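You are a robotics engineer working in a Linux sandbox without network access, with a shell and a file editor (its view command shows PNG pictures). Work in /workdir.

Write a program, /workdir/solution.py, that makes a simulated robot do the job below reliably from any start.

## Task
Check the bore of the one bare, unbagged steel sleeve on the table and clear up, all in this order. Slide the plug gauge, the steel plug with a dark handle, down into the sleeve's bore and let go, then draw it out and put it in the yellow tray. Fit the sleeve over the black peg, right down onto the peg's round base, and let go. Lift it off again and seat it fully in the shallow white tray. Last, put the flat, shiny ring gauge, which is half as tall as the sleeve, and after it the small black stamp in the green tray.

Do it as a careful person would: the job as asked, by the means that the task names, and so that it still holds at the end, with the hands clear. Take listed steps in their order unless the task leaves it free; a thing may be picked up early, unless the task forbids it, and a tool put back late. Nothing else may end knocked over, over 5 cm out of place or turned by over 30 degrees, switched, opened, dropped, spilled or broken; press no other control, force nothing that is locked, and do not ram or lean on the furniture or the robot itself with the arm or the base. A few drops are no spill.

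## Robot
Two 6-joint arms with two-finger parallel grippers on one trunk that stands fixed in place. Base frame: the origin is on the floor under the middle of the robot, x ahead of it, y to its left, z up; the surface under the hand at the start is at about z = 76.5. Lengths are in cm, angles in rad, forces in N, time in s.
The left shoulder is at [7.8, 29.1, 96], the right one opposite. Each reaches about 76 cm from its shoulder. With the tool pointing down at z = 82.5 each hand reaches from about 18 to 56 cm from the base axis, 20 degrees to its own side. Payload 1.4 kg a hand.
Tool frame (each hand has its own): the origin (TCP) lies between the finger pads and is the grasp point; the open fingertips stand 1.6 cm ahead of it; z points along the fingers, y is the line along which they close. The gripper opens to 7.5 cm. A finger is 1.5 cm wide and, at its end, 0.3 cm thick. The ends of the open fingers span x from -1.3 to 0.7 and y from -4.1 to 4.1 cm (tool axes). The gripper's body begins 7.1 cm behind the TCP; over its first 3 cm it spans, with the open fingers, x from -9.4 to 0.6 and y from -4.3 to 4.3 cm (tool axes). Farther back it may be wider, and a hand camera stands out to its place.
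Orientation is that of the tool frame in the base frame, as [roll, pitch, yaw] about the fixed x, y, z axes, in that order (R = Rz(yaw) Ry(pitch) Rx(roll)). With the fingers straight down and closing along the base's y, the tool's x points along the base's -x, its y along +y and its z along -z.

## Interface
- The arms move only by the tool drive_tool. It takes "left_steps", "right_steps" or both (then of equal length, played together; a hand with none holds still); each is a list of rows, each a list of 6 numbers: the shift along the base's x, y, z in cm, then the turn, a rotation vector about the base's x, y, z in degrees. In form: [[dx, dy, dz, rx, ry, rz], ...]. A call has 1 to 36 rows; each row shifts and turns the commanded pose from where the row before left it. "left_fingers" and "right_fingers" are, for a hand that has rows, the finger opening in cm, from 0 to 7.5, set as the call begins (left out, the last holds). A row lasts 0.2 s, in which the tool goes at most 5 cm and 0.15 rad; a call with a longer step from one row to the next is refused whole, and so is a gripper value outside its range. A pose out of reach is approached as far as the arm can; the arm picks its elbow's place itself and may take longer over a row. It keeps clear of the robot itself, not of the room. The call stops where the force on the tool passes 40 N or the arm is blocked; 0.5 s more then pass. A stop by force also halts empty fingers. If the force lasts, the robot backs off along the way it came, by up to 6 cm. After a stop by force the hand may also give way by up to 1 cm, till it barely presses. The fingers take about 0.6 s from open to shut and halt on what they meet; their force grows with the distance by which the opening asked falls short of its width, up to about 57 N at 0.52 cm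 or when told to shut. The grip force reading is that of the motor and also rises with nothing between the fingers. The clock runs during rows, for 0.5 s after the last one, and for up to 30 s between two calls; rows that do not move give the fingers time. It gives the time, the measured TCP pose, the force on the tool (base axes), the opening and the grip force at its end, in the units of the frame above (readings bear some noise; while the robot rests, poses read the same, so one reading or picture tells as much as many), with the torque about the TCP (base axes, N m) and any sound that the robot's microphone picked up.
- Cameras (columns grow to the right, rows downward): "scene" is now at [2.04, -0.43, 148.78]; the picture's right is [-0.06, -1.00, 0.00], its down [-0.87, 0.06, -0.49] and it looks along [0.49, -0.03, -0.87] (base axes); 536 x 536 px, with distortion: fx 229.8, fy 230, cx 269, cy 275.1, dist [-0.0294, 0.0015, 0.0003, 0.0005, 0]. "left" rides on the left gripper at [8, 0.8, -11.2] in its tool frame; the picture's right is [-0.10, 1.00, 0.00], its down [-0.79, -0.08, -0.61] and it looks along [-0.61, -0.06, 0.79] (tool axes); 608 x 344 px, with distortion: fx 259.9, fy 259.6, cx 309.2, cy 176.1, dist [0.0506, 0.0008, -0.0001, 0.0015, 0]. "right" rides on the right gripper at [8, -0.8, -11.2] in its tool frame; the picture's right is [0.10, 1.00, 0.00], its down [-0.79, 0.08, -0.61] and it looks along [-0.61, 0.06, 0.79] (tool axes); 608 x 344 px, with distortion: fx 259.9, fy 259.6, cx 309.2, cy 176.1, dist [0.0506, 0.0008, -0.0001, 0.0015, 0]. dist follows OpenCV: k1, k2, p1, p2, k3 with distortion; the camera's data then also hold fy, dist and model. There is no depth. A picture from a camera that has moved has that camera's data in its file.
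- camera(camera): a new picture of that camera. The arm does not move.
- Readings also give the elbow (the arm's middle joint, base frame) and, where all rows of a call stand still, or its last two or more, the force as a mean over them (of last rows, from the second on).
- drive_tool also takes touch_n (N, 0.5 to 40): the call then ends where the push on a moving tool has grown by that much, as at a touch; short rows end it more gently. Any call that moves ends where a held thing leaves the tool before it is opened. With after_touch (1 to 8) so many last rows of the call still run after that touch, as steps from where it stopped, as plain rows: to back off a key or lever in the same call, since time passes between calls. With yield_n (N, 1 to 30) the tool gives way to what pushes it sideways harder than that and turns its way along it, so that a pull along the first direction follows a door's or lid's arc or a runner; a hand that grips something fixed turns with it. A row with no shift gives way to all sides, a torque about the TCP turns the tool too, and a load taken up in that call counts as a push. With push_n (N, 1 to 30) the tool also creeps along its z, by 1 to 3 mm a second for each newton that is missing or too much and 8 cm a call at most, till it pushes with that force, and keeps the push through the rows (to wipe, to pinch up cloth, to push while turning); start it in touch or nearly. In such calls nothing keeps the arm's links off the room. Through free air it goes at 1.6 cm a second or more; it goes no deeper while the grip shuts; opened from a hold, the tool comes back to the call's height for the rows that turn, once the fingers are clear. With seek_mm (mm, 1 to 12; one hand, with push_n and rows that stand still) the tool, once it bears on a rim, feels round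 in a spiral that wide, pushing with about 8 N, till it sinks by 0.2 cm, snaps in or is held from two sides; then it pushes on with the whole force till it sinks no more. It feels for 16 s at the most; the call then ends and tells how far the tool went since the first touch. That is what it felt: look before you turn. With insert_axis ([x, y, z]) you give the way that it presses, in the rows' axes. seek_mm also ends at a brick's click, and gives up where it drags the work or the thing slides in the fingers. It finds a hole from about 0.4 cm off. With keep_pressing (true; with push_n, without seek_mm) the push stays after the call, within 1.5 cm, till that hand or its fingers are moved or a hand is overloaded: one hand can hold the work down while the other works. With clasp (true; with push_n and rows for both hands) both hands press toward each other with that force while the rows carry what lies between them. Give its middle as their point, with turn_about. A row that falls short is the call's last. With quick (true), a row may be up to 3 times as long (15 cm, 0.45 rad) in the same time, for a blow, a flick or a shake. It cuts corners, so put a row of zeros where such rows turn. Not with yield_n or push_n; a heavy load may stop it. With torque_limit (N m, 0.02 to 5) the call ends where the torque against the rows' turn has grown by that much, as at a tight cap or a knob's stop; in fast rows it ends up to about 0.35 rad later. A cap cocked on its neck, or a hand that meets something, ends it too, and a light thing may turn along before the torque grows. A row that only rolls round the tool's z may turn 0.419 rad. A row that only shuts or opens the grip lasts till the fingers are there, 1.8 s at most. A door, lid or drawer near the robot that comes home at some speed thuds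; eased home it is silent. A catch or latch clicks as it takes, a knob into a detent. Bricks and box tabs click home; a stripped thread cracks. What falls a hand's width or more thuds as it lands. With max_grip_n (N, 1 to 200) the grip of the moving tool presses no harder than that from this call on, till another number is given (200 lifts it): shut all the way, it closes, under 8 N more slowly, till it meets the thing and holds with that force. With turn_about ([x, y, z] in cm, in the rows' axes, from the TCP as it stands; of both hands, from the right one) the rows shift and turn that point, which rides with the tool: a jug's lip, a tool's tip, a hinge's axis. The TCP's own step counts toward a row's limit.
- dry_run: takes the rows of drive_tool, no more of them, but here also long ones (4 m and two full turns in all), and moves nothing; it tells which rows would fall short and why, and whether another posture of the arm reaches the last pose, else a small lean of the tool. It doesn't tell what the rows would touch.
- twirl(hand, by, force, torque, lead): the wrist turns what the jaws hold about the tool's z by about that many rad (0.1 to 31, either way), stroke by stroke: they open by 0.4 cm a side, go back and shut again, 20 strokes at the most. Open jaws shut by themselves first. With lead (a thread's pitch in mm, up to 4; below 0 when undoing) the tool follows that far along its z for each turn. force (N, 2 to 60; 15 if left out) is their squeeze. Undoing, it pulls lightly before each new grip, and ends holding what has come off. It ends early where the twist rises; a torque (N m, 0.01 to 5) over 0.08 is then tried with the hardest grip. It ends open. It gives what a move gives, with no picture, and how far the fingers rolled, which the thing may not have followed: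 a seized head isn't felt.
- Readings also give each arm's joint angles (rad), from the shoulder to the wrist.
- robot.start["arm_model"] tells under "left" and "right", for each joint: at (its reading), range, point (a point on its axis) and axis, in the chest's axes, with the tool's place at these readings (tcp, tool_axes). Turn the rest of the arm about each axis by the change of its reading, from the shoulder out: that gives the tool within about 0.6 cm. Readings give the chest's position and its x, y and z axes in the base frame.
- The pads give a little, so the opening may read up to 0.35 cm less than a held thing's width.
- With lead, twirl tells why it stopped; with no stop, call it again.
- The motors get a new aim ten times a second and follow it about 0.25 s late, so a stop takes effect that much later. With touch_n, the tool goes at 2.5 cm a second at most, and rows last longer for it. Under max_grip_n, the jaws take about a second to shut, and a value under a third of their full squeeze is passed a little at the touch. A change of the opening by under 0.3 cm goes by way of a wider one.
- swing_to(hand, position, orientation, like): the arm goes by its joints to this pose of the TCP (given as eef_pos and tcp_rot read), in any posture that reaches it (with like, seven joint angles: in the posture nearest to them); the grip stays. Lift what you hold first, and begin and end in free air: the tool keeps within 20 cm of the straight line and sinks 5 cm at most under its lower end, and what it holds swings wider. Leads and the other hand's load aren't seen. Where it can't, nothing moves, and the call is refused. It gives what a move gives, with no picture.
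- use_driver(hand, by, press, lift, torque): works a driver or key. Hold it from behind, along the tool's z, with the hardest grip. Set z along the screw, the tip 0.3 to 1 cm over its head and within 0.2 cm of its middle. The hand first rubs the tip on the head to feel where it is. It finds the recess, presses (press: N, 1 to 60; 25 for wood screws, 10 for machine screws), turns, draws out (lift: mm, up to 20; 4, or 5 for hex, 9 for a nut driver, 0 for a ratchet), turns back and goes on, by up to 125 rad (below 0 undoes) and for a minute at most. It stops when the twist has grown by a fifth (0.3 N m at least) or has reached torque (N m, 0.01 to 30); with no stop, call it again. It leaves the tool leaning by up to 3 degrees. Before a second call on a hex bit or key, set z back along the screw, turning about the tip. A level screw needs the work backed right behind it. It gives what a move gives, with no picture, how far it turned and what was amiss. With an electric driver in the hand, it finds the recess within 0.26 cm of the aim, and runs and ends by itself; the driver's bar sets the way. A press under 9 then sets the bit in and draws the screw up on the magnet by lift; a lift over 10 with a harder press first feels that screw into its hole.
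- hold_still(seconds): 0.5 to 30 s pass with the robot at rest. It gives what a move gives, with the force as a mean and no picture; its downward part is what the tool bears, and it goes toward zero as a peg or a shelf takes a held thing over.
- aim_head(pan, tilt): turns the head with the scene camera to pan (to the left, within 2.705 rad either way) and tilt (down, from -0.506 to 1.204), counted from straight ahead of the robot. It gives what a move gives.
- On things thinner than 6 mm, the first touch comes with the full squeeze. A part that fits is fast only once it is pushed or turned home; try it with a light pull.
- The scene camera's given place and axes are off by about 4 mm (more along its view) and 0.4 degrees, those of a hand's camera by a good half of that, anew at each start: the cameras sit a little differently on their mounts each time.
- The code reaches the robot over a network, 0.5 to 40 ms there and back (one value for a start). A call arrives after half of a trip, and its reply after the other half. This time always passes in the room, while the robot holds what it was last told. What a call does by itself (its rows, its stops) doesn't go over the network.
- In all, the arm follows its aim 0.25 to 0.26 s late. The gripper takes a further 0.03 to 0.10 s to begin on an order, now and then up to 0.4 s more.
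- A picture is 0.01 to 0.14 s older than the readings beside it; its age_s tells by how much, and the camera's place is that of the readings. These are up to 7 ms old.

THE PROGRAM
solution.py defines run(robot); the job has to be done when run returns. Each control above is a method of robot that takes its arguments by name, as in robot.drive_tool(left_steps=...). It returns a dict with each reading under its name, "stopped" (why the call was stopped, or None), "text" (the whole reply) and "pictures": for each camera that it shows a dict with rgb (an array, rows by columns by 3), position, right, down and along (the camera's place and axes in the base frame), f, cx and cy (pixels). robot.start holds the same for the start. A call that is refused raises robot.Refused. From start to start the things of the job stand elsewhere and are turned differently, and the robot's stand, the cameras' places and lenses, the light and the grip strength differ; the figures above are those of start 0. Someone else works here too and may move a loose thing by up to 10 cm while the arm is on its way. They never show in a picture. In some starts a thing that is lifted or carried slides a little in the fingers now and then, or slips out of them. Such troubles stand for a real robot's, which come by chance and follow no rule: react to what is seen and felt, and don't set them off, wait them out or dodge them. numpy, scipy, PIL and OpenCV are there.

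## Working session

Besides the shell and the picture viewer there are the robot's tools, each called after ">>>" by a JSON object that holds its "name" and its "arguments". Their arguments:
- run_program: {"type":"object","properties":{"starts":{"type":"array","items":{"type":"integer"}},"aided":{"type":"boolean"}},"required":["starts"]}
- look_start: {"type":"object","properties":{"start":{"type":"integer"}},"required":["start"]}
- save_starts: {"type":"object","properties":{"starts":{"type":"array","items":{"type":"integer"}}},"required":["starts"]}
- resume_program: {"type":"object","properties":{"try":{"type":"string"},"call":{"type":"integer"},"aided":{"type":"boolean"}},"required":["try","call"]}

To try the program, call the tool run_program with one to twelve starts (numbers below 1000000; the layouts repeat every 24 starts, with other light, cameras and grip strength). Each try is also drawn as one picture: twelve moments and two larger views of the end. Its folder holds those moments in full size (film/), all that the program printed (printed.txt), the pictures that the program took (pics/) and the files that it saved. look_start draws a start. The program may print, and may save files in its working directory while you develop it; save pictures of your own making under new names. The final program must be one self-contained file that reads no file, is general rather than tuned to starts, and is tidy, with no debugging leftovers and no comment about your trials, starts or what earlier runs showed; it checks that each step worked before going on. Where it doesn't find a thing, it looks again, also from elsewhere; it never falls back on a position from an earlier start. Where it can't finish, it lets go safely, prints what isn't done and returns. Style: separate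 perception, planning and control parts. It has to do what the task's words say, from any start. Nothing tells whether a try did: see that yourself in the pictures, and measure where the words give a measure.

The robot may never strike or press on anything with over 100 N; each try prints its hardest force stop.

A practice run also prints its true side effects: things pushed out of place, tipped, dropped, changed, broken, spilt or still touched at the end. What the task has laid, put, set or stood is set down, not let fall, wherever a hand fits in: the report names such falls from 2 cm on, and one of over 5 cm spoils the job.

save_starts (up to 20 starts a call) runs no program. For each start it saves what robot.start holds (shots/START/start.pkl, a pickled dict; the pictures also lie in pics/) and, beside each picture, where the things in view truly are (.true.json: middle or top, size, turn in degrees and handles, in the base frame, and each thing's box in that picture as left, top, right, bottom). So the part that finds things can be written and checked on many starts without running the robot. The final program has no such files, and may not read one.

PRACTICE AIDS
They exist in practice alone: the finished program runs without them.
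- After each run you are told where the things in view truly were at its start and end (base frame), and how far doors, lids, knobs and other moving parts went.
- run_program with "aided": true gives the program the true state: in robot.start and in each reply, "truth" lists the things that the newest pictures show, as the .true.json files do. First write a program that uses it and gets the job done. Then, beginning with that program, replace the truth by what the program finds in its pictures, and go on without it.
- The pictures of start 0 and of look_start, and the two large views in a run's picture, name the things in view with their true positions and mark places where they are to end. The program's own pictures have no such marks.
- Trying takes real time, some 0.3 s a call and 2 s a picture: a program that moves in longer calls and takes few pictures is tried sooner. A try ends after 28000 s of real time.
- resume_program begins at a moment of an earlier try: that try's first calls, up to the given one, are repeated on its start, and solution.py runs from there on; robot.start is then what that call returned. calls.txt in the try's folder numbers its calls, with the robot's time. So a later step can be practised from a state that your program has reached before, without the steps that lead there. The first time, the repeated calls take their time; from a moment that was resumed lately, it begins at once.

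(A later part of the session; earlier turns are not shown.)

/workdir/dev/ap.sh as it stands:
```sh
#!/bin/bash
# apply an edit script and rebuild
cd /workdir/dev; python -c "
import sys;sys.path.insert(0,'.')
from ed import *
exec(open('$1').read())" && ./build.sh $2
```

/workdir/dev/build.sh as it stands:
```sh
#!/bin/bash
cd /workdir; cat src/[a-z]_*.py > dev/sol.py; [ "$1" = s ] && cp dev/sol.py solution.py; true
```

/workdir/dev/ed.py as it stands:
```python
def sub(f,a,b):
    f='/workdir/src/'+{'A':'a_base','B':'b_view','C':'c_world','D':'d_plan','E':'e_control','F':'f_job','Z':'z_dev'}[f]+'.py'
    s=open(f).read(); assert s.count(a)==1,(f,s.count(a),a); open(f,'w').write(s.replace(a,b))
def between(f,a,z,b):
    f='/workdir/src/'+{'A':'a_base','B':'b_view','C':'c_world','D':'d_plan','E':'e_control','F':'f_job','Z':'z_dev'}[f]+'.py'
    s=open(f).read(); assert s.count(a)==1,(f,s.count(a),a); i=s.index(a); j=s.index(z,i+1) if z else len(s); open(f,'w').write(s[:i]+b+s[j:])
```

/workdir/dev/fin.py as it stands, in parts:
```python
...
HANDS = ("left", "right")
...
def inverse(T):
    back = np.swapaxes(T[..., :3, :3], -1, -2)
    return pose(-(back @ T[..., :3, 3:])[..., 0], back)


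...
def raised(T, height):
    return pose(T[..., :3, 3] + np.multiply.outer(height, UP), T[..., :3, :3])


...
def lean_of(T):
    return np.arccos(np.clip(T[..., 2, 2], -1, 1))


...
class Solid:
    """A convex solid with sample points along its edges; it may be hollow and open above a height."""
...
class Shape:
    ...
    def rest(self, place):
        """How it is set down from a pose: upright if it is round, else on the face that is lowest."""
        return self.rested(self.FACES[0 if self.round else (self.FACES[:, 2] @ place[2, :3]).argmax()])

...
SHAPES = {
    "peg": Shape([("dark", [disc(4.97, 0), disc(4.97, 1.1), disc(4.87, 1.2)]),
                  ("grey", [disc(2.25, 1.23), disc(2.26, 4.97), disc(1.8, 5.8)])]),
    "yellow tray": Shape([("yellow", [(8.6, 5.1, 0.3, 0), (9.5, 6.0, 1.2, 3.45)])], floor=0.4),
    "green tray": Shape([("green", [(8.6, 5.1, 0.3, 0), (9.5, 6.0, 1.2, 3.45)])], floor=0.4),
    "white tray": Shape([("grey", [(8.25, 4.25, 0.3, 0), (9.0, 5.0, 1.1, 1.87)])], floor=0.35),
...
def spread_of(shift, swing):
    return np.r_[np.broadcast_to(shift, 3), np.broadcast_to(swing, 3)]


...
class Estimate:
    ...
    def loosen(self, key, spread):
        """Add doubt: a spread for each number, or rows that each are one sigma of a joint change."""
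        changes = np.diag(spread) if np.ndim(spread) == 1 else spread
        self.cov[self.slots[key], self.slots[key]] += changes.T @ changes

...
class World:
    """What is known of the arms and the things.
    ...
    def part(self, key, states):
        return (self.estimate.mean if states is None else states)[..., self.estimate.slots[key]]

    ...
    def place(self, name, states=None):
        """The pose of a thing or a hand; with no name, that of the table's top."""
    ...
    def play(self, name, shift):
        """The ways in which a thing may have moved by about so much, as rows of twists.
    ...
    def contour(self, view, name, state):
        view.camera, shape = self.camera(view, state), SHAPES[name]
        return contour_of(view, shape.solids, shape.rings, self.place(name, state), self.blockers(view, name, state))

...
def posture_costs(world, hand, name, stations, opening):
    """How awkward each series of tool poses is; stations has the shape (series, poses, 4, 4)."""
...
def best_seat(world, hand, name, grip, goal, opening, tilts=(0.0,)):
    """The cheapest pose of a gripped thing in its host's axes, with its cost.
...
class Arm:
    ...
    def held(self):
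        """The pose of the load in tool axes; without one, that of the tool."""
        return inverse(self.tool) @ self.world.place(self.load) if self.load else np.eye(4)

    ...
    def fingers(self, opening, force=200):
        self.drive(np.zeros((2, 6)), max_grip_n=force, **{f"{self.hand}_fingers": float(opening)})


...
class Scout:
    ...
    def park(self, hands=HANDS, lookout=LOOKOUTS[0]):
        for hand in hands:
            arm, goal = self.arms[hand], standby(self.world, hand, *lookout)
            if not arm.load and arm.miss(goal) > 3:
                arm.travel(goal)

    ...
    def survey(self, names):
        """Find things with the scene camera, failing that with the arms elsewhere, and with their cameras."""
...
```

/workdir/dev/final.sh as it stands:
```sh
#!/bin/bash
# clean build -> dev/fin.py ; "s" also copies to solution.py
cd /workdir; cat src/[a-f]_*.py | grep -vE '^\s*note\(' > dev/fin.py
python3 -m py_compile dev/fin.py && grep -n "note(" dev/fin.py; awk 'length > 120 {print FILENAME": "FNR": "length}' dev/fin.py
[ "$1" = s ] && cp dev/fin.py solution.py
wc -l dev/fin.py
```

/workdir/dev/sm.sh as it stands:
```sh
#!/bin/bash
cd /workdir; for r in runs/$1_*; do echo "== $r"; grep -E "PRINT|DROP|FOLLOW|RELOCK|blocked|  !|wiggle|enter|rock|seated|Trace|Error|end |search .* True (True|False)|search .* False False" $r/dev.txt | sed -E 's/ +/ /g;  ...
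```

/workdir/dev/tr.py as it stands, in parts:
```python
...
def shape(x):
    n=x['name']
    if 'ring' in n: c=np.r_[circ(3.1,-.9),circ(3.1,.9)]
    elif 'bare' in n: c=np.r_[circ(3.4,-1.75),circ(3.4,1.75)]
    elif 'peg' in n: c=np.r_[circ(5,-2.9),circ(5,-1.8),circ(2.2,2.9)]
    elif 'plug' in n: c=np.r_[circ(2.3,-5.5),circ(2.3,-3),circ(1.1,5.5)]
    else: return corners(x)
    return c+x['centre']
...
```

>>> {"name": "run_program", "arguments": {"starts": [80,81,82,83,84,85,86,87,88,89,90,91]}}

```text
start 80: the program ran to its end; ended at 317 s after 192 calls; force stops 0; side effects: none; picture: runs/021_start80/film.png
truly, at the start (base frame, cm): plug gauge middle [48.1, 4.7, 82.0], turned 153.0 degrees; sleeve's bore top [37.7, 14.5, 76.5], turned -145.0 degrees; yellow sample tray top [58.7, 16.3, 76.7], turned 135.0 degrees; bare steel sleeve middle [37.7, 14.5, 78.2], turned -145.0 degrees; base of the gauge peg top [45.3, 26.9, 77.6], turned 135.0 degrees; white to-measure tray top [52.0, 35.7, 76.8], turned 135.0 degrees; 30 mm ring gauge middle [3.3, 53.8, 77.4], turned 175.0 degrees; green bore-ok tray top [27.0, 49.6, 76.7], turned -43.0 degrees; pre-inked inspection stamp middle [25.0, 35.2, 79.9], turned -131.0 degrees; black bore gauge peg middle [45.3, 26.9, 79.4], turned 135.0 degrees; green bore-ok tray middle [27.0, 49.6, 78.2], turned -43.0 degrees; white to-measure tray middle [52.0, 35.7, 77.5], turned 135.0 degrees; yellow sample tray middle [58.7, 16.3, 78.2], turned 135.0 degrees; bagged steel sleeve middle [35.7, 65.4, 78.5], turned 175.0 degrees
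truly, at the end (base frame, cm): plug gauge middle [59.6, 15.1, 82.4], turned 171.0 degrees; sleeve's bore top [51.2, 36.8, 76.9], turned -68.0 degrees; yellow sample tray top [58.7, 16.3, 76.7], turned 135.0 degrees; bare steel sleeve middle [51.2, 36.8, 78.6], turned -68.0 degrees; base of the gauge peg top [45.3, 26.9, 77.6], turned 135.0 degrees; white to-measure tray top [52.0, 35.7, 76.8], turned 135.0 degrees; 30 mm ring gauge middle [24.6, 51.7, 77.8], turned 87.0 degrees; green bore-ok tray top [27.0, 49.6, 76.7], turned -43.0 degrees; pre-inked inspection stamp middle [30.3, 46.5, 80.3], turned -132.0 degrees; green bore-ok tray middle [27.0, 49.6, 78.2], turned -43.0 degrees; bagged steel sleeve middle [35.7, 65.4, 78.5], turned 175.0 degrees; milky bag middle [34.5, 66.8, 76.7]; milky bag middle [35.4, 66.3, 76.6]; light blue rag middle [15.0, 80.4, 77.4], its own corners [[20.2, 82.3, 76.8], [13.6, 91.8, 76.8], [3.6, 80.1, 76.8], [14.1, 68.2, 76.9]], 79% lying open

start 81: the program ran to its end; ended at 366 s after 233 calls; force stops 0; side effects: none; picture: runs/021_start81/film.png
truly, at the start (base frame, cm): plug gauge middle [40.2, -20.8, 82.0], turned 78.0 degrees; sleeve's bore top [38.8, -8.3, 76.5], turned -141.0 degrees; yellow sample tray top [58.0, -25.0, 76.7], turned 90.0 degrees; bare steel sleeve middle [38.8, -8.3, 78.2], turned -141.0 degrees; base of the gauge peg top [56.0, -8.0, 77.6], turned 90.0 degrees; white to-measure tray top [67.0, -6.5, 76.8], turned 90.0 degrees; 30 mm ring gauge middle [47.3, 33.4, 77.4], turned 96.0 degrees; green bore-ok tray top [59.1, 20.7, 76.7], turned 88.0 degrees; pre-inked inspection stamp middle [43.9, 9.5, 79.9], turned 134.0 degrees; lid middle [55.0, -72.0, 101.3], turned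 90.0 degrees; green water bottle middle [55.0, -72.0, 89.1], turned 90.0 degrees; green bore-ok tray middle [59.1, 20.7, 78.2], turned 88.0 degrees; black bore gauge peg middle [56.0, -8.0, 79.4], turned 90.0 degrees
truly, at the end (base frame, cm): plug gauge middle [58.0, -29.5, 82.4], turned 55.0 degrees; sleeve's bore top [66.6, -9.9, 76.9], turned -127.0 degrees; yellow sample tray top [58.0, -25.0, 76.7], turned 90.0 degrees; bare steel sleeve middle [66.6, -9.9, 78.6], turned -127.0 degrees; base of the gauge peg top [56.0, -8.0, 77.6], turned 90.0 degrees; white to-measure tray top [67.0, -6.5, 76.8], turned 90.0 degrees; 30 mm ring gauge middle [59.1, 17.5, 77.8], turned 79.0 degrees; green bore-ok tray top [59.1, 20.7, 76.7], turned 88.0 degrees; pre-inked inspection stamp middle [58.7, 25.3, 80.3], turned 178.0 degrees
Trying to put the stamp in the green tray: the stamp has slid in the fingers.

start 82: the program ran to its end; ended at 314 s after 185 calls; force stops 0; side effects: none; picture: runs/021_start82/film.png
truly, at the start (base frame, cm): plug gauge middle [42.2, -31.6, 82.0], turned -108.0 degrees; sleeve's bore top [40.2, -0.6, 76.5], turned 1.0 degrees; yellow sample tray top [53.0, -25.0, 76.7], turned 90.0 degrees; bare steel sleeve middle [40.2, -0.6, 78.2], turned 1.0 degrees; base of the gauge peg top [51.0, -8.0, 77.6], turned 90.0 degrees; white to-measure tray top [62.0, -6.5, 76.8], turned 90.0 degrees; 30 mm ring gauge middle [35.8, 28.3, 77.4], turned 121.0 degrees; green bore-ok tray top [51.0, 30.5, 76.7], turned 107.0 degrees; pre-inked inspection stamp middle [48.6, 5.4, 79.9], turned 73.0 degrees; black bore gauge peg middle [51.0, -8.0, 79.4], turned 90.0 degrees; green bore-ok tray middle [51.0, 30.5, 78.2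], turned 107.0 degrees; yellow sample tray middle [53.0, -25.0, 78.2], turned 90.0 degrees
truly, at the end (base frame, cm): plug gauge middle [53.3, -29.5, 82.4], turned -116.0 degrees; sleeve's bore top [62.6, -10.6, 76.9], turned 16.0 degrees; yellow sample tray top [53.0, -25.0, 76.7], turned 90.0 degrees; bare steel sleeve middle [62.6, -10.6, 78.6], turned 16.0 degrees; base of the gauge peg top [51.0, -8.0, 77.6], turned 90.0 degrees; white to-measure tray top [62.2, -6.6, 76.8], turned 90.0 degrees; 30 mm ring gauge middle [50.6, 33.6, 77.8], turned 138.0 degrees; green bore-ok tray top [51.0, 30.5, 76.7], turned 107.0 degrees; pre-inked inspection stamp middle [52.3, 26.3, 80.3], turned -163.0 degrees; lid middle [50.0, -72.0, 101.3], turned 90.0 degrees; green water bottle middle [50.0, -72.0, 89.1], turned 90.0 degrees

start 83: the program ran to its end; ended at 356 s after 217 calls; force stops 0; side effects: none; picture: runs/021_start83/film.png
truly, at the start (base frame, cm): plug gauge middle [46.8, -24.7, 82.0], turned -78.0 degrees; sleeve's bore top [43.5, -1.4, 76.5], turned -83.0 degrees; yellow sample tray top [58.0, -25.0, 76.7], turned 90.0 degrees; bare steel sleeve middle [43.5, -1.4, 78.2], turned -83.0 degrees; base of the gauge peg top [56.0, -8.0, 77.6], turned 90.0 degrees; white to-measure tray top [67.0, -6.5, 76.8], turned 90.0 degrees; 30 mm ring gauge middle [44.7, 31.0, 77.4], turned -110.0 degrees; green bore-ok tray top [59.0, 22.0, 76.7], turned 90.0 degrees; pre-inked inspection stamp middle [51.9, 4.1, 79.9], turned 53.0 degrees; lid middle [55.0, -72.0, 101.3], turned 90.0 degrees; green water bottle middle [55.0, -72.0, 89.1], turned 90.0 degrees; black bore gauge peg middle [56.0, -8.0, 79.4], turned 90.0 degrees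; green bore-ok tray middle [59.0, 22.0, 78.2], turned 90.0 degrees
truly, at the end (base frame, cm): plug gauge middle [58.2, -29.6, 82.4], turned -81.0 degrees; sleeve's bore top [67.4, -10.4, 76.9], turned -75.0 degrees; yellow sample tray top [58.0, -25.0, 76.7], turned 90.0 degrees; bare steel sleeve middle [67.4, -10.4, 78.6], turned -75.0 degrees; base of the gauge peg top [56.0, -8.0, 77.6], turned 90.0 degrees; white to-measure tray top [67.0, -6.5, 76.8], turned 90.0 degrees; 30 mm ring gauge middle [59.0, 18.7, 77.8], turned -118.0 degrees; green bore-ok tray top [59.0, 22.0, 76.7], turned 90.0 degrees; pre-inked inspection stamp middle [59.0, 26.8, 80.3], turned 46.0 degrees; lid middle [55.0, -72.0, 101.3], turned 90.0 degrees
Trying to slide the plug gauge into the sleeve: the plug has slid in the fingers.

start 84: the program ran to its end; ended at 342 s after 205 calls; force stops 0; side effects: none; picture: runs/021_start84/film.png
truly, at the start (base frame, cm): plug gauge middle [44.3, -22.5, 82.0], turned 50.0 degrees; sleeve's bore top [33.4, -6.8, 76.5], turned -114.0 degrees; yellow sample tray top [40.6, -38.1, 76.7], turned -173.0 degrees; bare steel sleeve middle [33.4, -6.8, 78.2], turned -114.0 degrees; base of the gauge peg top [46.0, -13.0, 77.6], turned 90.0 degrees; white to-measure tray top [57.0, -11.5, 76.8], turned 90.0 degrees; 30 mm ring gauge middle [31.2, 31.5, 77.4], turned 17.0 degrees; green bore-ok tray top [49.7, 16.7, 76.7], turned -86.0 degrees; pre-inked inspection stamp middle [32.9, 12.6, 79.9], turned -158.0 degrees; yellow sample tray middle [40.6, -38.1, 78.2], turned -173.0 degrees; green bore-ok tray middle [49.7, 16.7, 78.2], turned -86.0 degrees; green water bottle middle [45.0, -77.0, 89.1], turned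 90.0 degrees; black bore gauge peg middle [46.0, -13.0, 79.4], turned 90.0 degrees
truly, at the end (base frame, cm): plug gauge middle [45.2, -37.6, 82.4], turned 22.0 degrees; sleeve's bore top [57.6, -12.8, 76.9], turned -94.0 degrees; yellow sample tray top [40.6, -38.1, 76.7], turned -173.0 degrees; bare steel sleeve middle [57.6, -12.8, 78.6], turned -94.0 degrees; base of the gauge peg top [46.0, -13.0, 77.6], turned 89.0 degrees; white to-measure tray top [57.0, -11.5, 76.8], turned 90.0 degrees; 30 mm ring gauge middle [49.8, 19.7, 77.8], turned 7.0 degrees; green bore-ok tray top [49.7, 16.7, 76.7], turned -86.0 degrees; pre-inked inspection stamp middle [49.8, 12.1, 80.3], turned -176.0 degrees; yellow sample tray middle [40.6, -38.1, 78.2], turned -173.0 degrees; lid middle [45.0, -77.0, 101.3], turned 90.0 degrees; green water bottle middle [45.0, -77.0, 89.1], turned 90.0 degrees
Trying to seat the sleeve in the white tray: the sleeve has slipped out of the fingers.

start 85: the program ran to its end; ended at 313 s after 186 calls; force stops 0; side effects: none; picture: runs/021_start85/film.png
truly, at the start (base frame, cm): plug gauge middle [39.9, -17.3, 82.0], turned 176.0 degrees; sleeve's bore top [30.4, -12.0, 76.5], turned -29.0 degrees; yellow sample tray top [40.8, -32.2, 76.7], turned -174.0 degrees; bare steel sleeve middle [30.4, -12.0, 78.2], turned -29.0 degrees; base of the gauge peg top [46.0, -8.0, 77.6], turned 90.0 degrees; white to-measure tray top [57.0, -6.5, 76.8], turned 90.0 degrees; 30 mm ring gauge middle [30.2, 29.4, 77.4], turned -12.0 degrees; green bore-ok tray top [48.8, 17.9, 76.7], turned -80.0 degrees; pre-inked inspection stamp middle [27.0, 16.2, 79.9], turned 71.0 degrees; lid middle [45.0, -72.0, 101.3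], turned 90.0 degrees; yellow sample tray middle [40.8, -32.2, 78.2], turned -174.0 degrees; green bore-ok tray middle [48.8, 17.9, 78.2], turned -80.0 degrees; green water bottle middle [45.0, -72.0, 89.1], turned 90.0 degrees; bagged steel sleeve middle [66.5, 26.0, 78.5], turned 130.0 degrees; milky bag middle [66.6, 27.8, 76.7]
truly, at the end (base frame, cm): plug gauge middle [36.3, -32.7, 82.4], turned 137.0 degrees; sleeve's bore top [57.6, -8.8, 76.9], turned -44.0 degrees; yellow sample tray top [40.8, -32.2, 76.7], turned -174.0 degrees; bare steel sleeve middle [57.6, -8.8, 78.6], turned -44.0 degrees; base of the gauge peg top [46.0, -8.0, 77.6], turned 90.0 degrees; white to-measure tray top [57.0, -6.5, 76.8], turned 90.0 degrees; 30 mm ring gauge middle [48.3, 20.9, 77.8], turned -10.0 degrees; green bore-ok tray top [48.8, 17.9, 76.7], turned -80.0 degrees; pre-inked inspection stamp middle [49.6, 13.4, 80.3], turned -170.0 degrees; green water bottle middle [45.0, -72.0, 89.1], turned 90.0 degrees; yellow sample tray middle [40.8, -32.2, 78.2], turned -174.0 degrees

start 86: the program ran to its end; ended at 342 s after 201 calls; force stops 0; side effects: none; picture: runs/021_start86/film.png
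truly, at the start (base frame, cm): plug gauge middle [27.4, -16.6, 82.0], turned -19.0 degrees; sleeve's bore top [35.6, -5.9, 76.5], turned -177.0 degrees; yellow sample tray top [43.8, -28.9, 76.7], turned -108.0 degrees; bare steel sleeve middle [35.6, -5.9, 78.2], turned -177.0 degrees; base of the gauge peg top [46.0, -8.0, 77.6], turned 90.0 degrees; white to-measure tray top [57.0, -6.5, 76.8], turned 90.0 degrees; 30 mm ring gauge middle [36.0, 20.8, 77.4], turned 153.0 degrees; green bore-ok tray top [48.9, 19.2, 76.7], turned -97.0 degrees; pre-inked inspection stamp middle [28.3, 11.3, 79.9], turned 111.0 degrees; black bore gauge peg middle [46.0, -8.0, 79.4], turned 90.0 degrees; green bore-ok tray middle [48.9, 19.2, 78.2], turned -97.0 degrees; yellow sample tray middle [43.8, -28.9, 78.2], turned -108.0 degrees; white to-measure tray middle [57.0, -6.5, 77.5], turned 90.0 degrees
truly, at the end (base frame, cm): plug gauge middle [43.3, -30.2, 82.4], turned -52.0 degrees; sleeve's bore top [57.5, -9.0, 76.9], turned -169.0 degrees; yellow sample tray top [43.8, -28.9, 76.7], turned -108.0 degrees; bare steel sleeve middle [57.5, -9.0, 78.6], turned -169.0 degrees; base of the gauge peg top [45.9, -8.0, 77.6], turned 90.0 degrees; white to-measure tray top [57.0, -6.5, 76.8], turned 90.0 degrees; 30 mm ring gauge middle [49.4, 22.4, 77.8], turned 154.0 degrees; green bore-ok tray top [48.9, 19.2, 76.7], turned -97.0 degrees; pre-inked inspection stamp middle [48.3, 14.7, 80.3], turned 173.0 degrees; lid middle [45.0, -72.0, 101.3], turned 90.0 degrees; green water bottle middle [45.0, -72.0, 89.1], turned 90.0 degrees; yellow sample tray middle [43.8, -28.9, 78.2], turned -108.0 degrees

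start 87: the program ran to its end; ended at 399 s after 244 calls; force stops 0; side effects: none; picture: runs/021_start87/film.png
truly, at the start (base frame, cm): plug gauge middle [43.3, -24.9, 82.0], turned 64.0 degrees; sleeve's bore top [42.9, 4.3, 76.5], turned -33.0 degrees; yellow sample tray top [54.9, -22.7, 76.7], turned 99.0 degrees; bare steel sleeve middle [42.9, 4.3, 78.2], turned -33.0 degrees; base of the gauge peg top [56.0, -3.0, 77.6], turned 90.0 degrees; white to-measure tray top [67.0, -1.5, 76.8], turned 90.0 degrees; 30 mm ring gauge middle [46.5, 33.5, 77.4], turned -175.0 degrees; green bore-ok tray top [60.1, 19.5, 76.7], turned 95.0 degrees; pre-inked inspection stamp middle [37.9, 25.7, 79.9], turned 97.0 degrees; yellow sample tray middle [54.9, -22.7, 78.2], turned 99.0 degrees; black bore gauge peg middle [56.0, -3.0, 79.4], turned 90.0 degrees; bagged steel sleeve middle [74.0, -37.5, 78.3], turned 53.0 degrees; bagged steel sleeve middle [75.3, -29.5, 78.3], turned 34.0 degrees; bagged steel sleeve middle [76.3, -21.5, 78.3], turned 112.0 degrees; white to-measure tray middle [67.0, -1.5, 77.5], turned 90.0 degrees; bagged steel sleeve middle [76.3, -13.9, 78.3], turned -172.0 degrees
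truly, at the end (base frame, cm): plug gauge middle [55.5, -25.7, 82.4], turned 70.0 degrees; sleeve's bore top [67.4, -5.3, 76.9], turned -63.0 degrees; yellow sample tray top [54.9, -22.7, 76.7], turned 99.0 degrees; bare steel sleeve middle [67.4, -5.3, 78.6], turned -63.0 degrees; base of the gauge peg top [55.9, -3.0, 77.6], turned 90.0 degrees; white to-measure tray top [67.0, -1.5, 76.8], turned 90.0 degrees; 30 mm ring gauge middle [60.1, 22.7, 77.8], turned 146.0 degrees; green bore-ok tray top [60.1, 19.5, 76.7], turned 95.0 degrees; pre-inked inspection stamp middle [60.2, 15.1, 80.3], turned 178.0 degrees; lid middle [55.0, -67.0, 101.3], turned 90.0 degrees
Trying to put the ring gauge in the green tray: the ring has been moved.
Trying to put the stamp in the green tray: the stamp has slid in the fingers.

start 88: the program ran to its end; ended at 374 s after 219 calls; force stops 0; side effects: none; picture: runs/021_start88/film.png
truly, at the start (base frame, cm): plug gauge middle [32.9, -18.7, 82.0], turned -59.0 degrees; sleeve's bore top [33.4, -1.1, 76.5], turned -95.0 degrees; yellow sample tray top [53.0, -30.6, 76.7], turned 98.0 degrees; bare steel sleeve middle [33.4, -1.1, 78.2], turned -95.0 degrees; base of the gauge peg top [51.0, -8.0, 77.6], turned 90.0 degrees; white to-measure tray top [62.0, -6.5, 76.8], turned 90.0 degrees; 30 mm ring gauge middle [46.0, 38.1, 77.4], turned 179.0 degrees; green bore-ok tray top [50.4, 22.8, 76.7], turned 90.0 degrees; pre-inked inspection stamp middle [45.9, 3.8, 79.9], turned -42.0 degrees; black bore gauge peg middle [51.0, -8.0, 79.4], turned 90.0 degrees; green bore-ok tray middle [50.4, 22.8, 78.2], turned 90.0 degrees; yellow sample tray middle [53.0, -30.6, 78.2], turned 98.0 degrees
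truly, at the end (base frame, cm): plug gauge middle [53.0, -30.6, 82.4], turned -81.0 degrees; sleeve's bore top [62.0, -9.3, 76.9], turned -116.0 degrees; yellow sample tray top [53.0, -30.6, 76.7], turned 98.0 degrees; bare steel sleeve middle [62.0, -9.3, 78.6], turned -116.0 degrees; base of the gauge peg top [50.9, -8.1, 77.6], turned 90.0 degrees; white to-measure tray top [62.0, -6.5, 76.8], turned 90.0 degrees; 30 mm ring gauge middle [50.4, 26.0, 77.8], turned 117.0 degrees; green bore-ok tray top [50.4, 22.8, 76.7], turned 90.0 degrees; pre-inked inspection stamp middle [50.1, 18.3, 80.3], turned 0.0 degrees; green water bottle middle [50.0, -72.0, 89.1], turned 90.0 degrees
Trying to fit the sleeve over the peg: the sleeve has slipped out of the fingers.
Trying to seat the sleeve in the white tray: the sleeve has slipped out of the fingers.

start 89: the program ran to its end; ended at 325 s after 190 calls; force stops 0; side effects: none; picture: runs/021_start89/film.png
truly, at the start (base frame, cm): plug gauge middle [39.0, -11.5, 82.0], turned -110.0 degrees; sleeve's bore top [45.2, 4.5, 76.5], turned -179.0 degrees; yellow sample tray top [49.4, -28.7, 76.7], turned -85.0 degrees; bare steel sleeve middle [45.2, 4.5, 78.2], turned -179.0 degrees; base of the gauge peg top [51.0, -8.0, 77.6], turned 90.0 degrees; white to-measure tray top [62.0, -6.5, 76.8], turned 90.0 degrees; 30 mm ring gauge middle [43.3, 38.0, 77.4], turned 1.0 degrees; green bore-ok tray top [52.5, 22.8, 76.7], turned 106.0 degrees; pre-inked inspection stamp middle [38.9, 20.4, 79.9], turned -147.0 degrees; yellow sample tray middle [49.4, -28.7, 78.2], turned -85.0 degrees; black bore gauge peg middle [51.0, -8.0, 79.4], turned 90.0 degrees; bagged steel sleeve middle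 [70.3, -34.5, 78.3], turned 34.0 degrees; bagged steel sleeve middle [69.0, -42.5, 78.3], turned 53.0 degrees; bagged steel sleeve middle [71.3, -26.5, 78.3], turned 112.0 degrees; white to-measure tray middle [62.0, -6.5, 77.5], turned 90.0 degrees; bagged steel sleeve middle [71.3, -18.9, 78.3], turned -172.0 degrees
truly, at the end (base frame, cm): plug gauge middle [49.8, -30.3, 82.4], turned -138.0 degrees; sleeve's bore top [62.3, -9.2, 76.9], turned 167.0 degrees; yellow sample tray top [49.4, -28.7, 76.7], turned -85.0 degrees; bare steel sleeve middle [62.3, -9.2, 78.6], turned 167.0 degrees; base of the gauge peg top [51.0, -8.0, 77.6], turned 90.0 degrees; white to-measure tray top [62.0, -6.5, 76.8], turned 90.0 degrees; 30 mm ring gauge middle [51.7, 25.8, 77.8], turned -20.0 degrees; green bore-ok tray top [52.5, 22.8, 76.7], turned 106.0 degrees; pre-inked inspection stamp middle [53.8, 18.5, 80.3], turned -164.0 degrees; green water bottle middle [50.0, -72.0, 89.1], turned 90.0 degrees

start 90: the program ran to its end; ended at 368 s after 225 calls; force stops 0; side effects: none; picture: runs/021_start90/film.png
truly, at the start (base frame, cm): plug gauge middle [49.0, -22.9, 82.0], turned -38.0 degrees; sleeve's bore top [35.8, -13.4, 76.5], turned 75.0 degrees; yellow sample tray top [44.6, -35.3, 76.7], turned -168.0 degrees; bare steel sleeve middle [35.8, -13.4, 78.2], turned 75.0 degrees; base of the gauge peg top [51.0, -8.0, 77.6], turned 90.0 degrees; white to-measure tray top [62.0, -6.5, 76.8], turned 90.0 degrees; 30 mm ring gauge middle [34.8, 29.6, 77.4], turned -43.0 degrees; green bore-ok tray top [54.0, 22.0, 76.7], turned 90.0 degrees; pre-inked inspection stamp middle [32.9, 8.1, 79.9], turned 160.0 degrees; yellow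 sample tray middle [44.6, -35.3, 78.2], turned -168.0 degrees; lid middle [50.0, -72.0, 101.3], turned 90.0 degrees; green water bottle middle [50.0, -72.0, 89.1], turned 90.0 degrees; green bore-ok tray middle [54.0, 22.0, 78.2], turned 90.0 degrees; black bore gauge peg middle [51.0, -8.0, 79.4], turned 90.0 degrees
truly, at the end (base frame, cm): plug gauge middle [40.3, -36.2, 82.4], turned -56.0 degrees; sleeve's bore top [61.8, -9.4, 76.9], turned 83.0 degrees; yellow sample tray top [44.6, -35.3, 76.7], turned -168.0 degrees; bare steel sleeve middle [61.8, -9.4, 78.6], turned 83.0 degrees; base of the gauge peg top [51.0, -8.0, 77.6], turned 90.0 degrees; white to-measure tray top [62.0, -6.5, 76.8], turned 90.0 degrees; 30 mm ring gauge middle [54.5, 25.0, 77.8], turned -52.0 degrees; green bore-ok tray top [54.0, 22.0, 76.7], turned 90.0 degrees; pre-inked inspection stamp middle [54.1, 17.5, 80.3], turned -180.0 degrees; lid middle [50.0, -72.0, 101.3], turned 90.0 degrees; yellow sample tray middle [44.6, -35.3, 78.2], turned -168.0 degrees; green water bottle middle [50.0, -72.0, 89.1], turned 90.0 degrees
Trying to put the ring gauge in the green tray: the ring has slipped out of the fingers.
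Trying to put the ring gauge in the green tray: the ring has slipped out of the fingers.

start 91: the program ran to its end; ended at 340 s after 207 calls; force stops 0; side effects: none; picture: runs/021_start91/film.png
truly, at the start (base frame, cm): plug gauge middle [36.8, -15.1, 82.0], turned -167.0 degrees; sleeve's bore top [33.5, -6.3, 76.5], turned -163.0 degrees; yellow sample tray top [46.4, -34.1, 76.7], turned -18.0 degrees; bare steel sleeve middle [33.5, -6.3, 78.2], turned -163.0 degrees; base of the gauge peg top [51.0, -8.0, 77.6], turned 90.0 degrees; white to-measure tray top [62.0, -6.5, 76.8], turned 90.0 degrees; 30 mm ring gauge middle [38.6, 12.6, 77.4], turned -42.0 degrees; pre-inked inspection stamp middle [45.7, 3.8, 79.9], turned 144.0 degrees; lid middle [50.0, -72.0, 101.3], turned 90.0 degrees; yellow sample tray middle [46.4, -34.1, 78.2], turned -18.0 degrees; green water bottle middle [50.0, -72.0, 89.1], turned 90.0 degrees; green bore-ok tray middle [52.3, 22.6, 78.2], turned 83.0 degrees; black bore gauge peg middle [51.0, -8.0, 79.4], turned 90.0 degrees
truly, at the end (base frame, cm): plug gauge middle [42.1, -32.6, 82.4], turned 167.0 degrees; sleeve's bore top [62.0, -9.2, 76.9], turned 177.0 degrees; yellow sample tray top [46.4, -34.1, 76.7], turned -18.0 degrees; bare steel sleeve middle [62.0, -9.2, 78.6], turned 177.0 degrees; base of the gauge peg top [51.0, -8.0, 77.6], turned 90.0 degrees; white to-measure tray top [62.0, -6.5, 76.8], turned 90.0 degrees; 30 mm ring gauge middle [52.8, 25.9, 77.8], turned 11.0 degrees; green bore-ok tray top [52.3, 22.6, 76.7], turned 82.0 degrees; pre-inked inspection stamp middle [51.6, 18.1, 80.3], turned 173.0 degrees; lid middle [50.0, -72.0, 101.3], turned 90.0 degrees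; green water bottle middle [50.0, -72.0, 89.1], turned 90.0 degrees; yellow sample tray middle [46.4, -34.1, 78.2], turned -18.0 degrees
Trying to seat the sleeve in the white tray: the sleeve has slipped out of the fingers.
```

```bash
cd /workdir; dev/sm.sh 021 14 | cut -c1-420
```

```text
== runs/021_start80
[6] S:ring- e2.23 r1.34 w0.04 s0.10 s-0.00 e3.88 w1.85 w0.30 w-0.06 s0.03 s0.21 s-0.04 s-0.01 
[192] end 515.26 69.17
== runs/021_start81
e1.52 w1.14 w0.10 s0.10 [36] F:plug 0.48 0.53 [0.1 0.12] s-0.04 e3.89 w0.05 s-0.09 [108] F:sleeve 0.42 0.54 [ 0.32 0.16] [121] F:sleeve 0.48 0.65 [-0.03 -0.08 -0.18 0.02 -0.05 0. ] [132] F:sleeve 0.40 0.60 [-0.19 -0.45 -0.05 -0.02 -0.01 0.02] s0.25 [142] F:sleeve 0.53 0.61 [0.11 0.09] s-0.04 [186] F:stamp 0.38 0.57 [-0.38 -0.04 0.77 0.01 -0.09 0. ] s0.09 
[198] PRINT Trying to put the stamp in the green tray: the stamp has slid in the fingers.
[217] F:stamp 0.44 0.75 [-0.41 -0.04 0.8 0.01 -0.14 0.01] s-0.02 
[233] end 578.34 87.10
== runs/021_start82
e1.73 w0.81 w0.09 s0.11 [37] F:sleeve 0.44 0.50 [ 0.23 -0.04] [37] F:plug 0.38 0.54 [-0.03 0.19] [54] F:plug 0.23 0.56 [ 0.09 -0.01 0.34 0.01 -0.01 -0. ] s0.07 e3.70 w0.06 s0.01 [102] F:sleeve 0.42 0.50 [ 0.46 0.2] [114] F:sleeve 0.44 0.58 [ 0.26 0.01 -0.17 0. -0.02 -0. ] s0.05 [145] F:ring 0.38 0.64 [ 0.11 0.01 0.27 -0. 0.02 -0.01] s-0.01 s-0.12 
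[185] end 516.56 77.85
== runs/021_start83
[19] F:plug 0.00 0.47 [ 1.67 0.01 2.6 0. 0.1 -0.03] s0.00 
[32] PRINT Trying to slide the plug gauge into the sleeve: the plug has slid in the fingers.
[47] F:plug 0.21 0.48 [ 0.05 -0. 0.52 0. -0. -0.01] e1.29 w0.72 w0.09 s0.12 s-0.01 e3.83 w0.30 s-0.04 s-0.01 s-0.02 s-0.01 
[217] end 574.79 82.29
== runs/021_start84
e1.21 w0.46 w0.03 s0.07 s0.01 e3.91 w0.76 w0.02 s0.12 
[115] ! drive_tool stopped in row 9 (right hand): the held thing left the tool; the commanded pose is now the measured one ['stopp
[115] PRINT Trying to seat the sleeve in the white tray: the sleeve has slipped out of the fingers.
s0.14 s-0.09 [195] F:ring 0.69 0.80 [0.02 0.16] s-0.08 
[205] end 568.30 86.96
== runs/021_start85
e1.23 w-0.20 s-0.21 [40] F:plug 0.47 0.56 [0.08 0.13] [47] F:plug 0.25 0.49 [-0.1 -0. -0.19 -0. -0. -0.01] s0.08 e3.79 w2.01 w0.12 s0.03 s0.19 [146] F:ring 0.11 0.71 [-0.02 0.02 0.93 0. -0.04 -0. ] s-0.03 s-0.02 
[186] end 521.16 79.49
== runs/021_start86
e2.27 r2.25 e1.50 w0.17 s0.22 s0.01 e3.65 w2.91 w0.91 w-0.07 s0.05 [128] F:sleeve 0.32 0.65 [-0.04 -0.01 0.41 0. -0.08 0. ] s0.07 s0.00 s-0.11 
[201] end 553.12 83.35
== runs/021_start87
e2.11 r2.03 e2.07 r1.00 w0.04 s0.11 [66] F:plug 0.23 0.60 [0.24 0. 0.5 0. 0.01 0. ] s0.08 e3.80 w1.57 w-0.14 s-0.16 [122] F:sleeve 0.38 0.44 [ 0.52 0.62] [136] F:sleeve 0.42 0.60 [ 0.46 -0.12 -0.45 0.02 -0.02 0. ] s-0.01 
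[159] RELOCK 0.31 0.30
[159] PRINT Trying to put the ring gauge in the green tray: the ring has been moved.
s-0.03 [203] F:stamp 0.47 0.60 [-0.69 0.09 0.58 -0.03 -0.14 0.01] [210] F:stamp 0.36 0.65 [ 0.11 0.02 0.12 -0.01 -0.04 -0. ] s-0.06 
[215] PRINT Trying to put the stamp in the green tray: the stamp has slid in the fingers.
[230] F:stamp 0.59 0.74 [-0.43 -0.05 0.38 0.01 -0.09 0. ] s0.00 
[244] end 606.53 90.25
== runs/021_start88
e1.30 w0.21 s0.21 [48] F:plug 0.23 0.57 [ 0.08 -0.04 0.64 0.01 -0.01 0.01] s0.09 
[75] ! drive_tool stopped in row 8 (right hand): the held thing left the tool; the commanded pose is now the measured one ['stoppe
[75] PRINT Trying to fit the sleeve over the peg: the sleeve has slipped out of the fingers.
e3.83 w2.10 w0.14 s0.04 [122] F:sleeve 0.39 0.52 [0.24 0.11] 
[127] ! drive_tool stopped in row 7 (right hand): the held thing left the tool; the commanded pose is now the measured one ['stopp
[127] PRINT Trying to seat the sleeve in the white tray: the sleeve has slipped out of the fingers.
[140] F:sleeve 0.43 0.52 [ 0.14 0.19] s-0.02 s0.02 [205] F:stamp 0.48 0.76 [-0.33 0.01 0.45 -0. -0.12 -0. ] s0.03 
[219] end 571.84 92.63
== runs/021_start89
e2.19 r0.99 w0.55 w0.04 s0.08 [56] F:plug 0.23 0.50 [ 0.09 -0. 0.3 -0. -0.02 0. ] s0.16 e4.06 w2.02 w0.10 s0.01 [111] F:sleeve 0.38 0.49 [ 0.55 0.26] [122] F:sleeve 0.44 0.56 [ 0.26 -0.05 -0.18 0.02 -0.02 -0.01] s0.00 s-0.10 s-0.09 
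[190] end 518.10 77.15
== runs/021_start90
e2.25 r1.29 w0.09 s0.12 s0.06 e3.88 w1.91 w0.03 s-0.03 [105] F:sleeve 0.40 0.49 [ 0.41 0.15] s-0.02 
[143] ! drive_tool stopped in row 9 (left hand): the held thing left the tool; the commanded pose is now the measured one ['stoppe
[143] PRINT Trying to put the ring gauge in the green tray: the ring has slipped out of the fingers.
[158] ! drive_tool stopped in row 10 (left hand): the held thing left the tool; the commanded pose is now the measured one ['stopp
[158] PRINT Trying to put the ring gauge in the green tray: the ring has slipped out of the fingers.
s-0.06 s-0.08 
[225] end 579.58 91.87
== runs/021_start91
e1.25 w0.48 w0.07 s0.12 s0.07 e3.79 w0.08 s-0.05 [103] F:sleeve 0.42 0.51 [0.18 0.26] 
[112] ! drive_tool stopped in row 8 (right hand): the held thing left the tool; the commanded pose is now the measured one ['stopp
[112] PRINT Trying to seat the sleeve in the white tray: the sleeve has slipped out of the fingers.
s0.02 s-0.04 s-0.08 
[207] end 558.32 87.05
```

View /workdir/runs/021_start88/film.png

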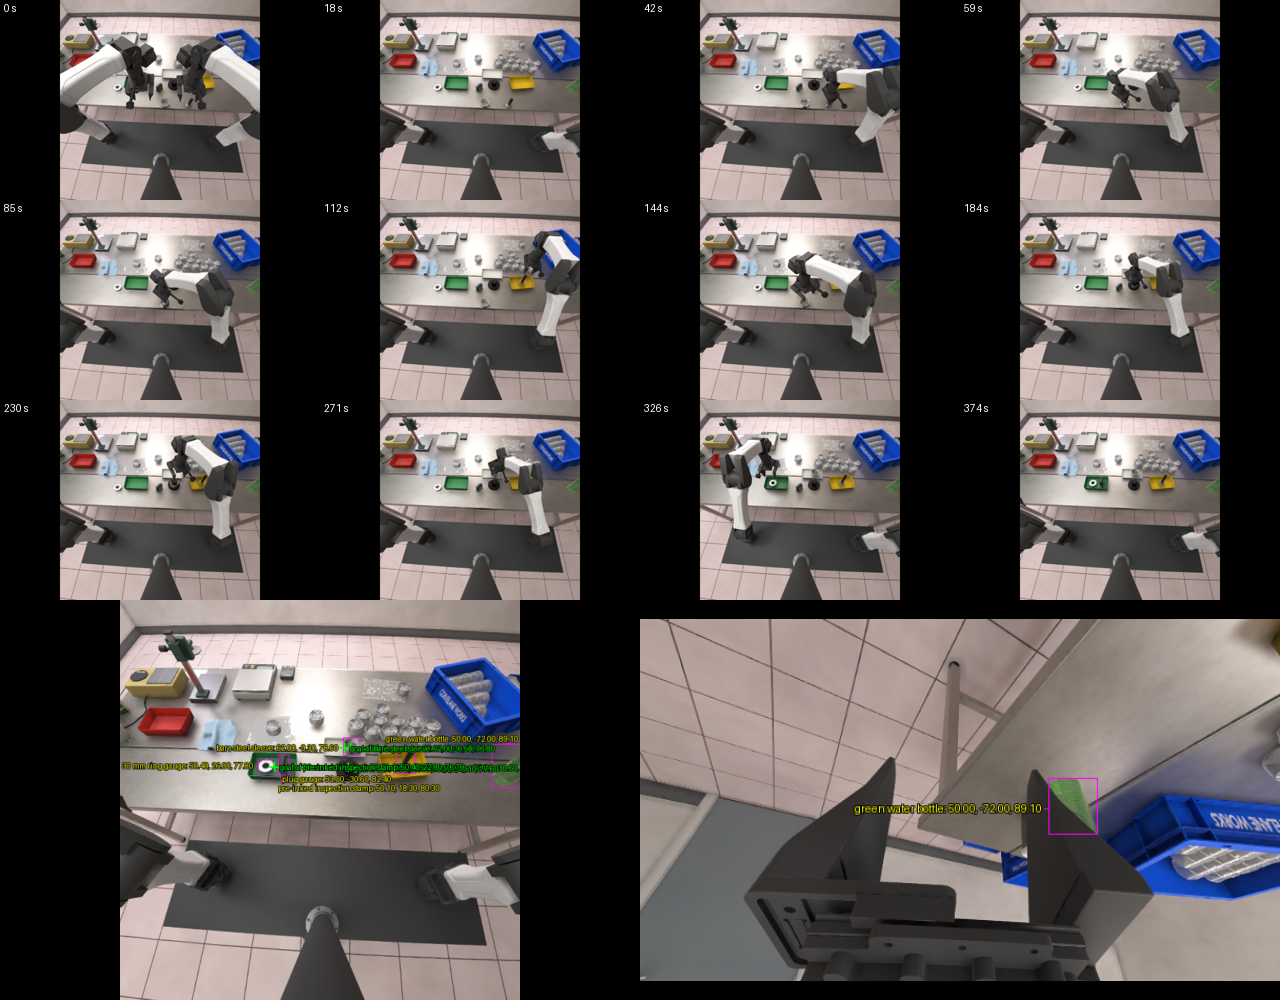

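```bash
cd /workdir; cp -r src dev/old/src_021; cat dev/ed.py; cat > /tmp/e1.py <<'EOF'
# ---- long lines
sub('C', """        self.estimate.loosen(name, self.play(name, 1.0 if held else 0.5 * np.linalg.norm(self.part(name, best - state))))
""", """        shift = 1.0 if held else 0.5 * np.linalg.norm(self.part(name, best - state))
        self.estimate.loosen(name, self.play(name, shift))
""")
sub('C', """            tracks = [(self.contour(view, name, state), self.place(name, probes), 1.0 if SHAPES[name].floor else 0.5, reach)
                      for name in names]
""", """            tracks = [(self.contour(view, name, state), self.place(name, probes),
                       1.0 if SHAPES[name].floor else 0.5, reach) for name in names]
""")
sub('C', """            guesses += [(host, raised(self.place(host), z), 0.3, True) for z in np.arange(seat + 1, SHAPES[host].height)]
""", """            heights = np.arange(seat + 1, SHAPES[host].height)
            guesses += [(host, place, 0.3, True) for place in raised(self.place(host), heights)]
""")
sub('D', """    cost = np.clip((enough - value) / (enough - least), 0, 1) ** 2 + 4 * np.clip((least - value) / (least - limit), 0, 1)
    return np.where(value < limit, np.inf, cost)
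""", """    gentle, steep = np.clip([(enough - value) / (enough - least), (least - value) / (least - limit)], 0, 1)
    return np.where(value < limit, np.inf, gentle ** 2 + 4 * steep)
""")
sub('D', """    costs = posture_costs(world, hand, name, stations, opening) + lean_of(seats @ inverse(shape.rest(places[0]))) / (2 * DEG)
""", """    tilts = lean_of(seats @ inverse(shape.rest(places[0])))
    costs = posture_costs(world, hand, name, stations, opening) + tilts / (2 * DEG)
""")
sub('F', """            cost, self.seat = best_seat(self.world, self.hand, name, inverse(arm.held()), goal, arm.release_width, TILTS)
""", """            grip = inverse(arm.held())
            cost, self.seat = best_seat(self.world, self.hand, name, grip, goal, arm.release_width, TILTS)
""")
sub('C', """; self.finds = finds""", "")

# ---- say what the constants are
sub('A', """TABLE = 76.5
UP = np.array([0.0, 0.0, 1.0])
DEG = np.pi / 180
OPEN = 7.5
HANDS""", """TABLE = 76.5  # height of the table's top
OPEN = 7.5  # widest opening of the fingers
UP = np.array([0.0, 0.0, 1.0])
DEG = np.pi / 180
HANDS""")
sub('A', """PALM = Solid(""", """
# The gripper's body and its camera in tool axes, and the plate that the arms stand on.
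PALM = Solid(""")
sub('B', """CONTRAST = {"grey": 10.0, "dark": 25.0, "yellow": 25.0, "green": 12.0}
BLURS = np.array([0.7, 1.0, 1.5, 2.2, 3.2, 4.5, 6.0])
""", """CONTRAST = {"grey": 10.0, "dark": 25.0, "yellow": 25.0, "green": 12.0}  # step of a clear edge, for each paint
BLURS = np.array([0.7, 1.0, 1.5, 2.2, 3.2, 4.5, 6.0])  # in pixels
""")
between('C', 'SLACK = spread_of(0.13', '\n\ndef between_pads', '''SLACK = spread_of(0.13, 0.35 * DEG)  # play of the tool beyond its joints' offsets
FIXTURES = ["peg", "yellow tray", "green tray", "white tray"]
FITS = {"plug": ("sleeve", 0.0), "sleeve": ("peg", 1.2)}  # what a thing fits closely, and the height of its seat

# Edge scores that bear out a known thing, from close by and from afar.
SEEN, SEEN_AFAR = 0.35, 0.22
# Edge scores that find a thing anew, from afar and from close by; a pose askew needs a little more.
FOUND = {"peg": 0.36, "yellow tray": 0.42, "green tray": 0.42, "white tray": 0.5,
         "stamp": 0.53, "ring": 0.38, "sleeve": 0.3, "plug": 0.28}
FOUND_CLOSE, ASKEW = 0.43, 0.06

# How far a search goes: round a former place, for a pushed thing, and for one that has moved in the fingers.
NEAR = 14.0
SHIFTS = np.pad(np.mgrid[-1.5:1.5:25j, -1.5:1.5:25j].reshape(2, -1).T, ((0, 0), (0, 4)))
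SLIDES = np.arange(-0.6, 6.1, 0.2)
SWINGS, WIDE_SWINGS = np.arange(-8, 9, 4) * DEG, np.arange(-40, 41, 4) * DEG
''')
between('D', 'GRIP_HEIGHT = {', '\n\n@dataclass\nclass Goal', '''GRIP_HEIGHT = {"plug": 6.4, "sleeve": 2.3, "ring": 1.95, "stamp": 4.6}
WEIGHT = {"plug": 4.2, "sleeve": 4.2, "ring": 3.1, "stamp": 0.5}  # in N
ENTRY = {"plug": 2.2, "sleeve": 4.6}  # height over the seat at which a close fit begins

# The choices: how the fingers lean, which way they head, and how a thing is tilted as it comes down.
PITCHES = np.arange(-15, 56, 5) * DEG
HEADINGS = np.arange(-180, 180, 7.5) * DEG
TILTS = np.array([0, 3, -3, 6, -6, 10, -10]) * DEG

HANGING = 15 * DEG  # lean that is left when a toppled thing has swung up
BERTH, CRUISE = 2.7, 4.5  # room that a moving hand keeps from things, and from the table
REGRASP = 30.0  # cost of a grasp that has to be changed on the way
''')
between('E', 'STIFFNESS = ', '\n\nclass Stopped', '''STIFFNESS = np.array([80, 80, 80, 10, 10, 10]) * 100.0  # of each joint, in N cm per rad
FRICTION = np.array([2.0, 11.0, 7.5, 4.2, 4.5, 3.2]) * 1e-3  # first guess of the lag that it causes in each joint
SCATTER, CREEP = 2.5e-3, 1.5e-3  # how well a joint repeats, and the least change that counts as a move
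BLOCKED = spread_of(1.5, 0.045)  # miss of the tool beyond which something must be in its way
''')
between('F', 'LOOKOUTS = ', '\n\nclass Scout', '''# Where the hands stand by, as swing and squint, and from which sides a hand looks for a missing thing.
LOOKOUTS = np.array([(65, 0), (110, -90), (55, -90), (0, -90), (-25, 0), (25, 0), (40, 90), (110, 0)]) * DEG
SQUINTS = np.array([0, 85, -85, 45, -45]) * DEG
LIGHT_GRIP = 5  # in N, so that a thing can swing between the pads
SLIDING = 0.9  # a thing that has slid farther in the fingers is grasped anew
''')
sub('F', """ALONG = np.arange(-4.5, 4.6, 1.5)
""", """ALONG = np.arange(-4.5, 4.6, 1.5)  # spots along a tray, from its middle
""")

# ---- a lookout that cannot be reached does not end a search; faults of any kind lead to a retry or a safe end
sub('F', """            self.park(lookout=lookout)
            for source""", """            with suppress(Trouble):
                self.park(lookout=lookout)
            for source""")
sub('F', """class Job:
    def __init__(self, robot):
        self.robot, self.world = robot, World(robot.start)
""", """class Job:
    \"\"\"Goes through the steps, checks each one and tries it again after a trouble.\"\"\"

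    def __init__(self, robot):
        self.world, self.faults = World(robot.start), (Trouble, robot.Refused, ArithmeticError, ValueError)
""")
sub('F', """            except Trouble as error:
                trouble = error""", """            except self.faults as error:
                trouble = error""")
sub('F', """    def work(self):
        \"\"\"Do the steps in order, and do them again from the first one whose result has not held.\"\"\"
        self.scout.survey(FIXTURES)""", """    def explore(self):
        \"\"\"Find the fixtures, then the loose things near them, and free spots where a thing could be set aside.\"\"\"
        self.scout.survey(FIXTURES)""")
sub('F', """ for name in self.world.things]))
        for _ in range(3):
""", """ for name in self.world.things]))

    def work(self):
        \"\"\"Do the steps in order, and do them again from the first one whose result has not held.\"\"\"
        for _ in range(3):
""")
sub('F', """        with suppress(Trouble, self.robot.Refused):
            if handler.arm.load:
                self.recover""", """        with suppress(*self.faults):
            if handler.arm.load:
                self.recover""")
sub('F', """        with suppress(Trouble, self.robot.Refused):
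""", """        with suppress(*self.faults):
""")
sub('F', """            self.work()
        except (Trouble, self.robot.Refused) as trouble:""", """            self.explore()
            self.work()
        except self.faults as trouble:""")
EOF
dev/ap.sh /tmp/e1.py; dev/final.sh; diff <(cat dev/old/src_021/[a-f]_*.py) <(cat src/[a-f]_*.py) | grep -c '^[<>]'
```

```text
def sub(f,a,b):
    f='/workdir/src/'+{'A':'a_base','B':'b_view','C':'c_world','D':'d_plan','E':'e_control','F':'f_job','Z':'z_dev'}[f]+'.py'
    s=open(f).read(); assert s.count(a)==1,(f,s.count(a),a); open(f,'w').write(s.replace(a,b))
def between(f,a,z,b):
    f='/workdir/src/'+{'A':'a_base','B':'b_view','C':'c_world','D':'d_plan','E':'e_control','F':'f_job','Z':'z_dev'}[f]+'.py'
    s=open(f).read(); assert s.count(a)==1,(f,s.count(a),a); i=s.index(a); j=s.index(z,i+1) if z else len(s); open(f,'w').write(s[:i]+b+s[j:])
1974 dev/fin.py
104
```

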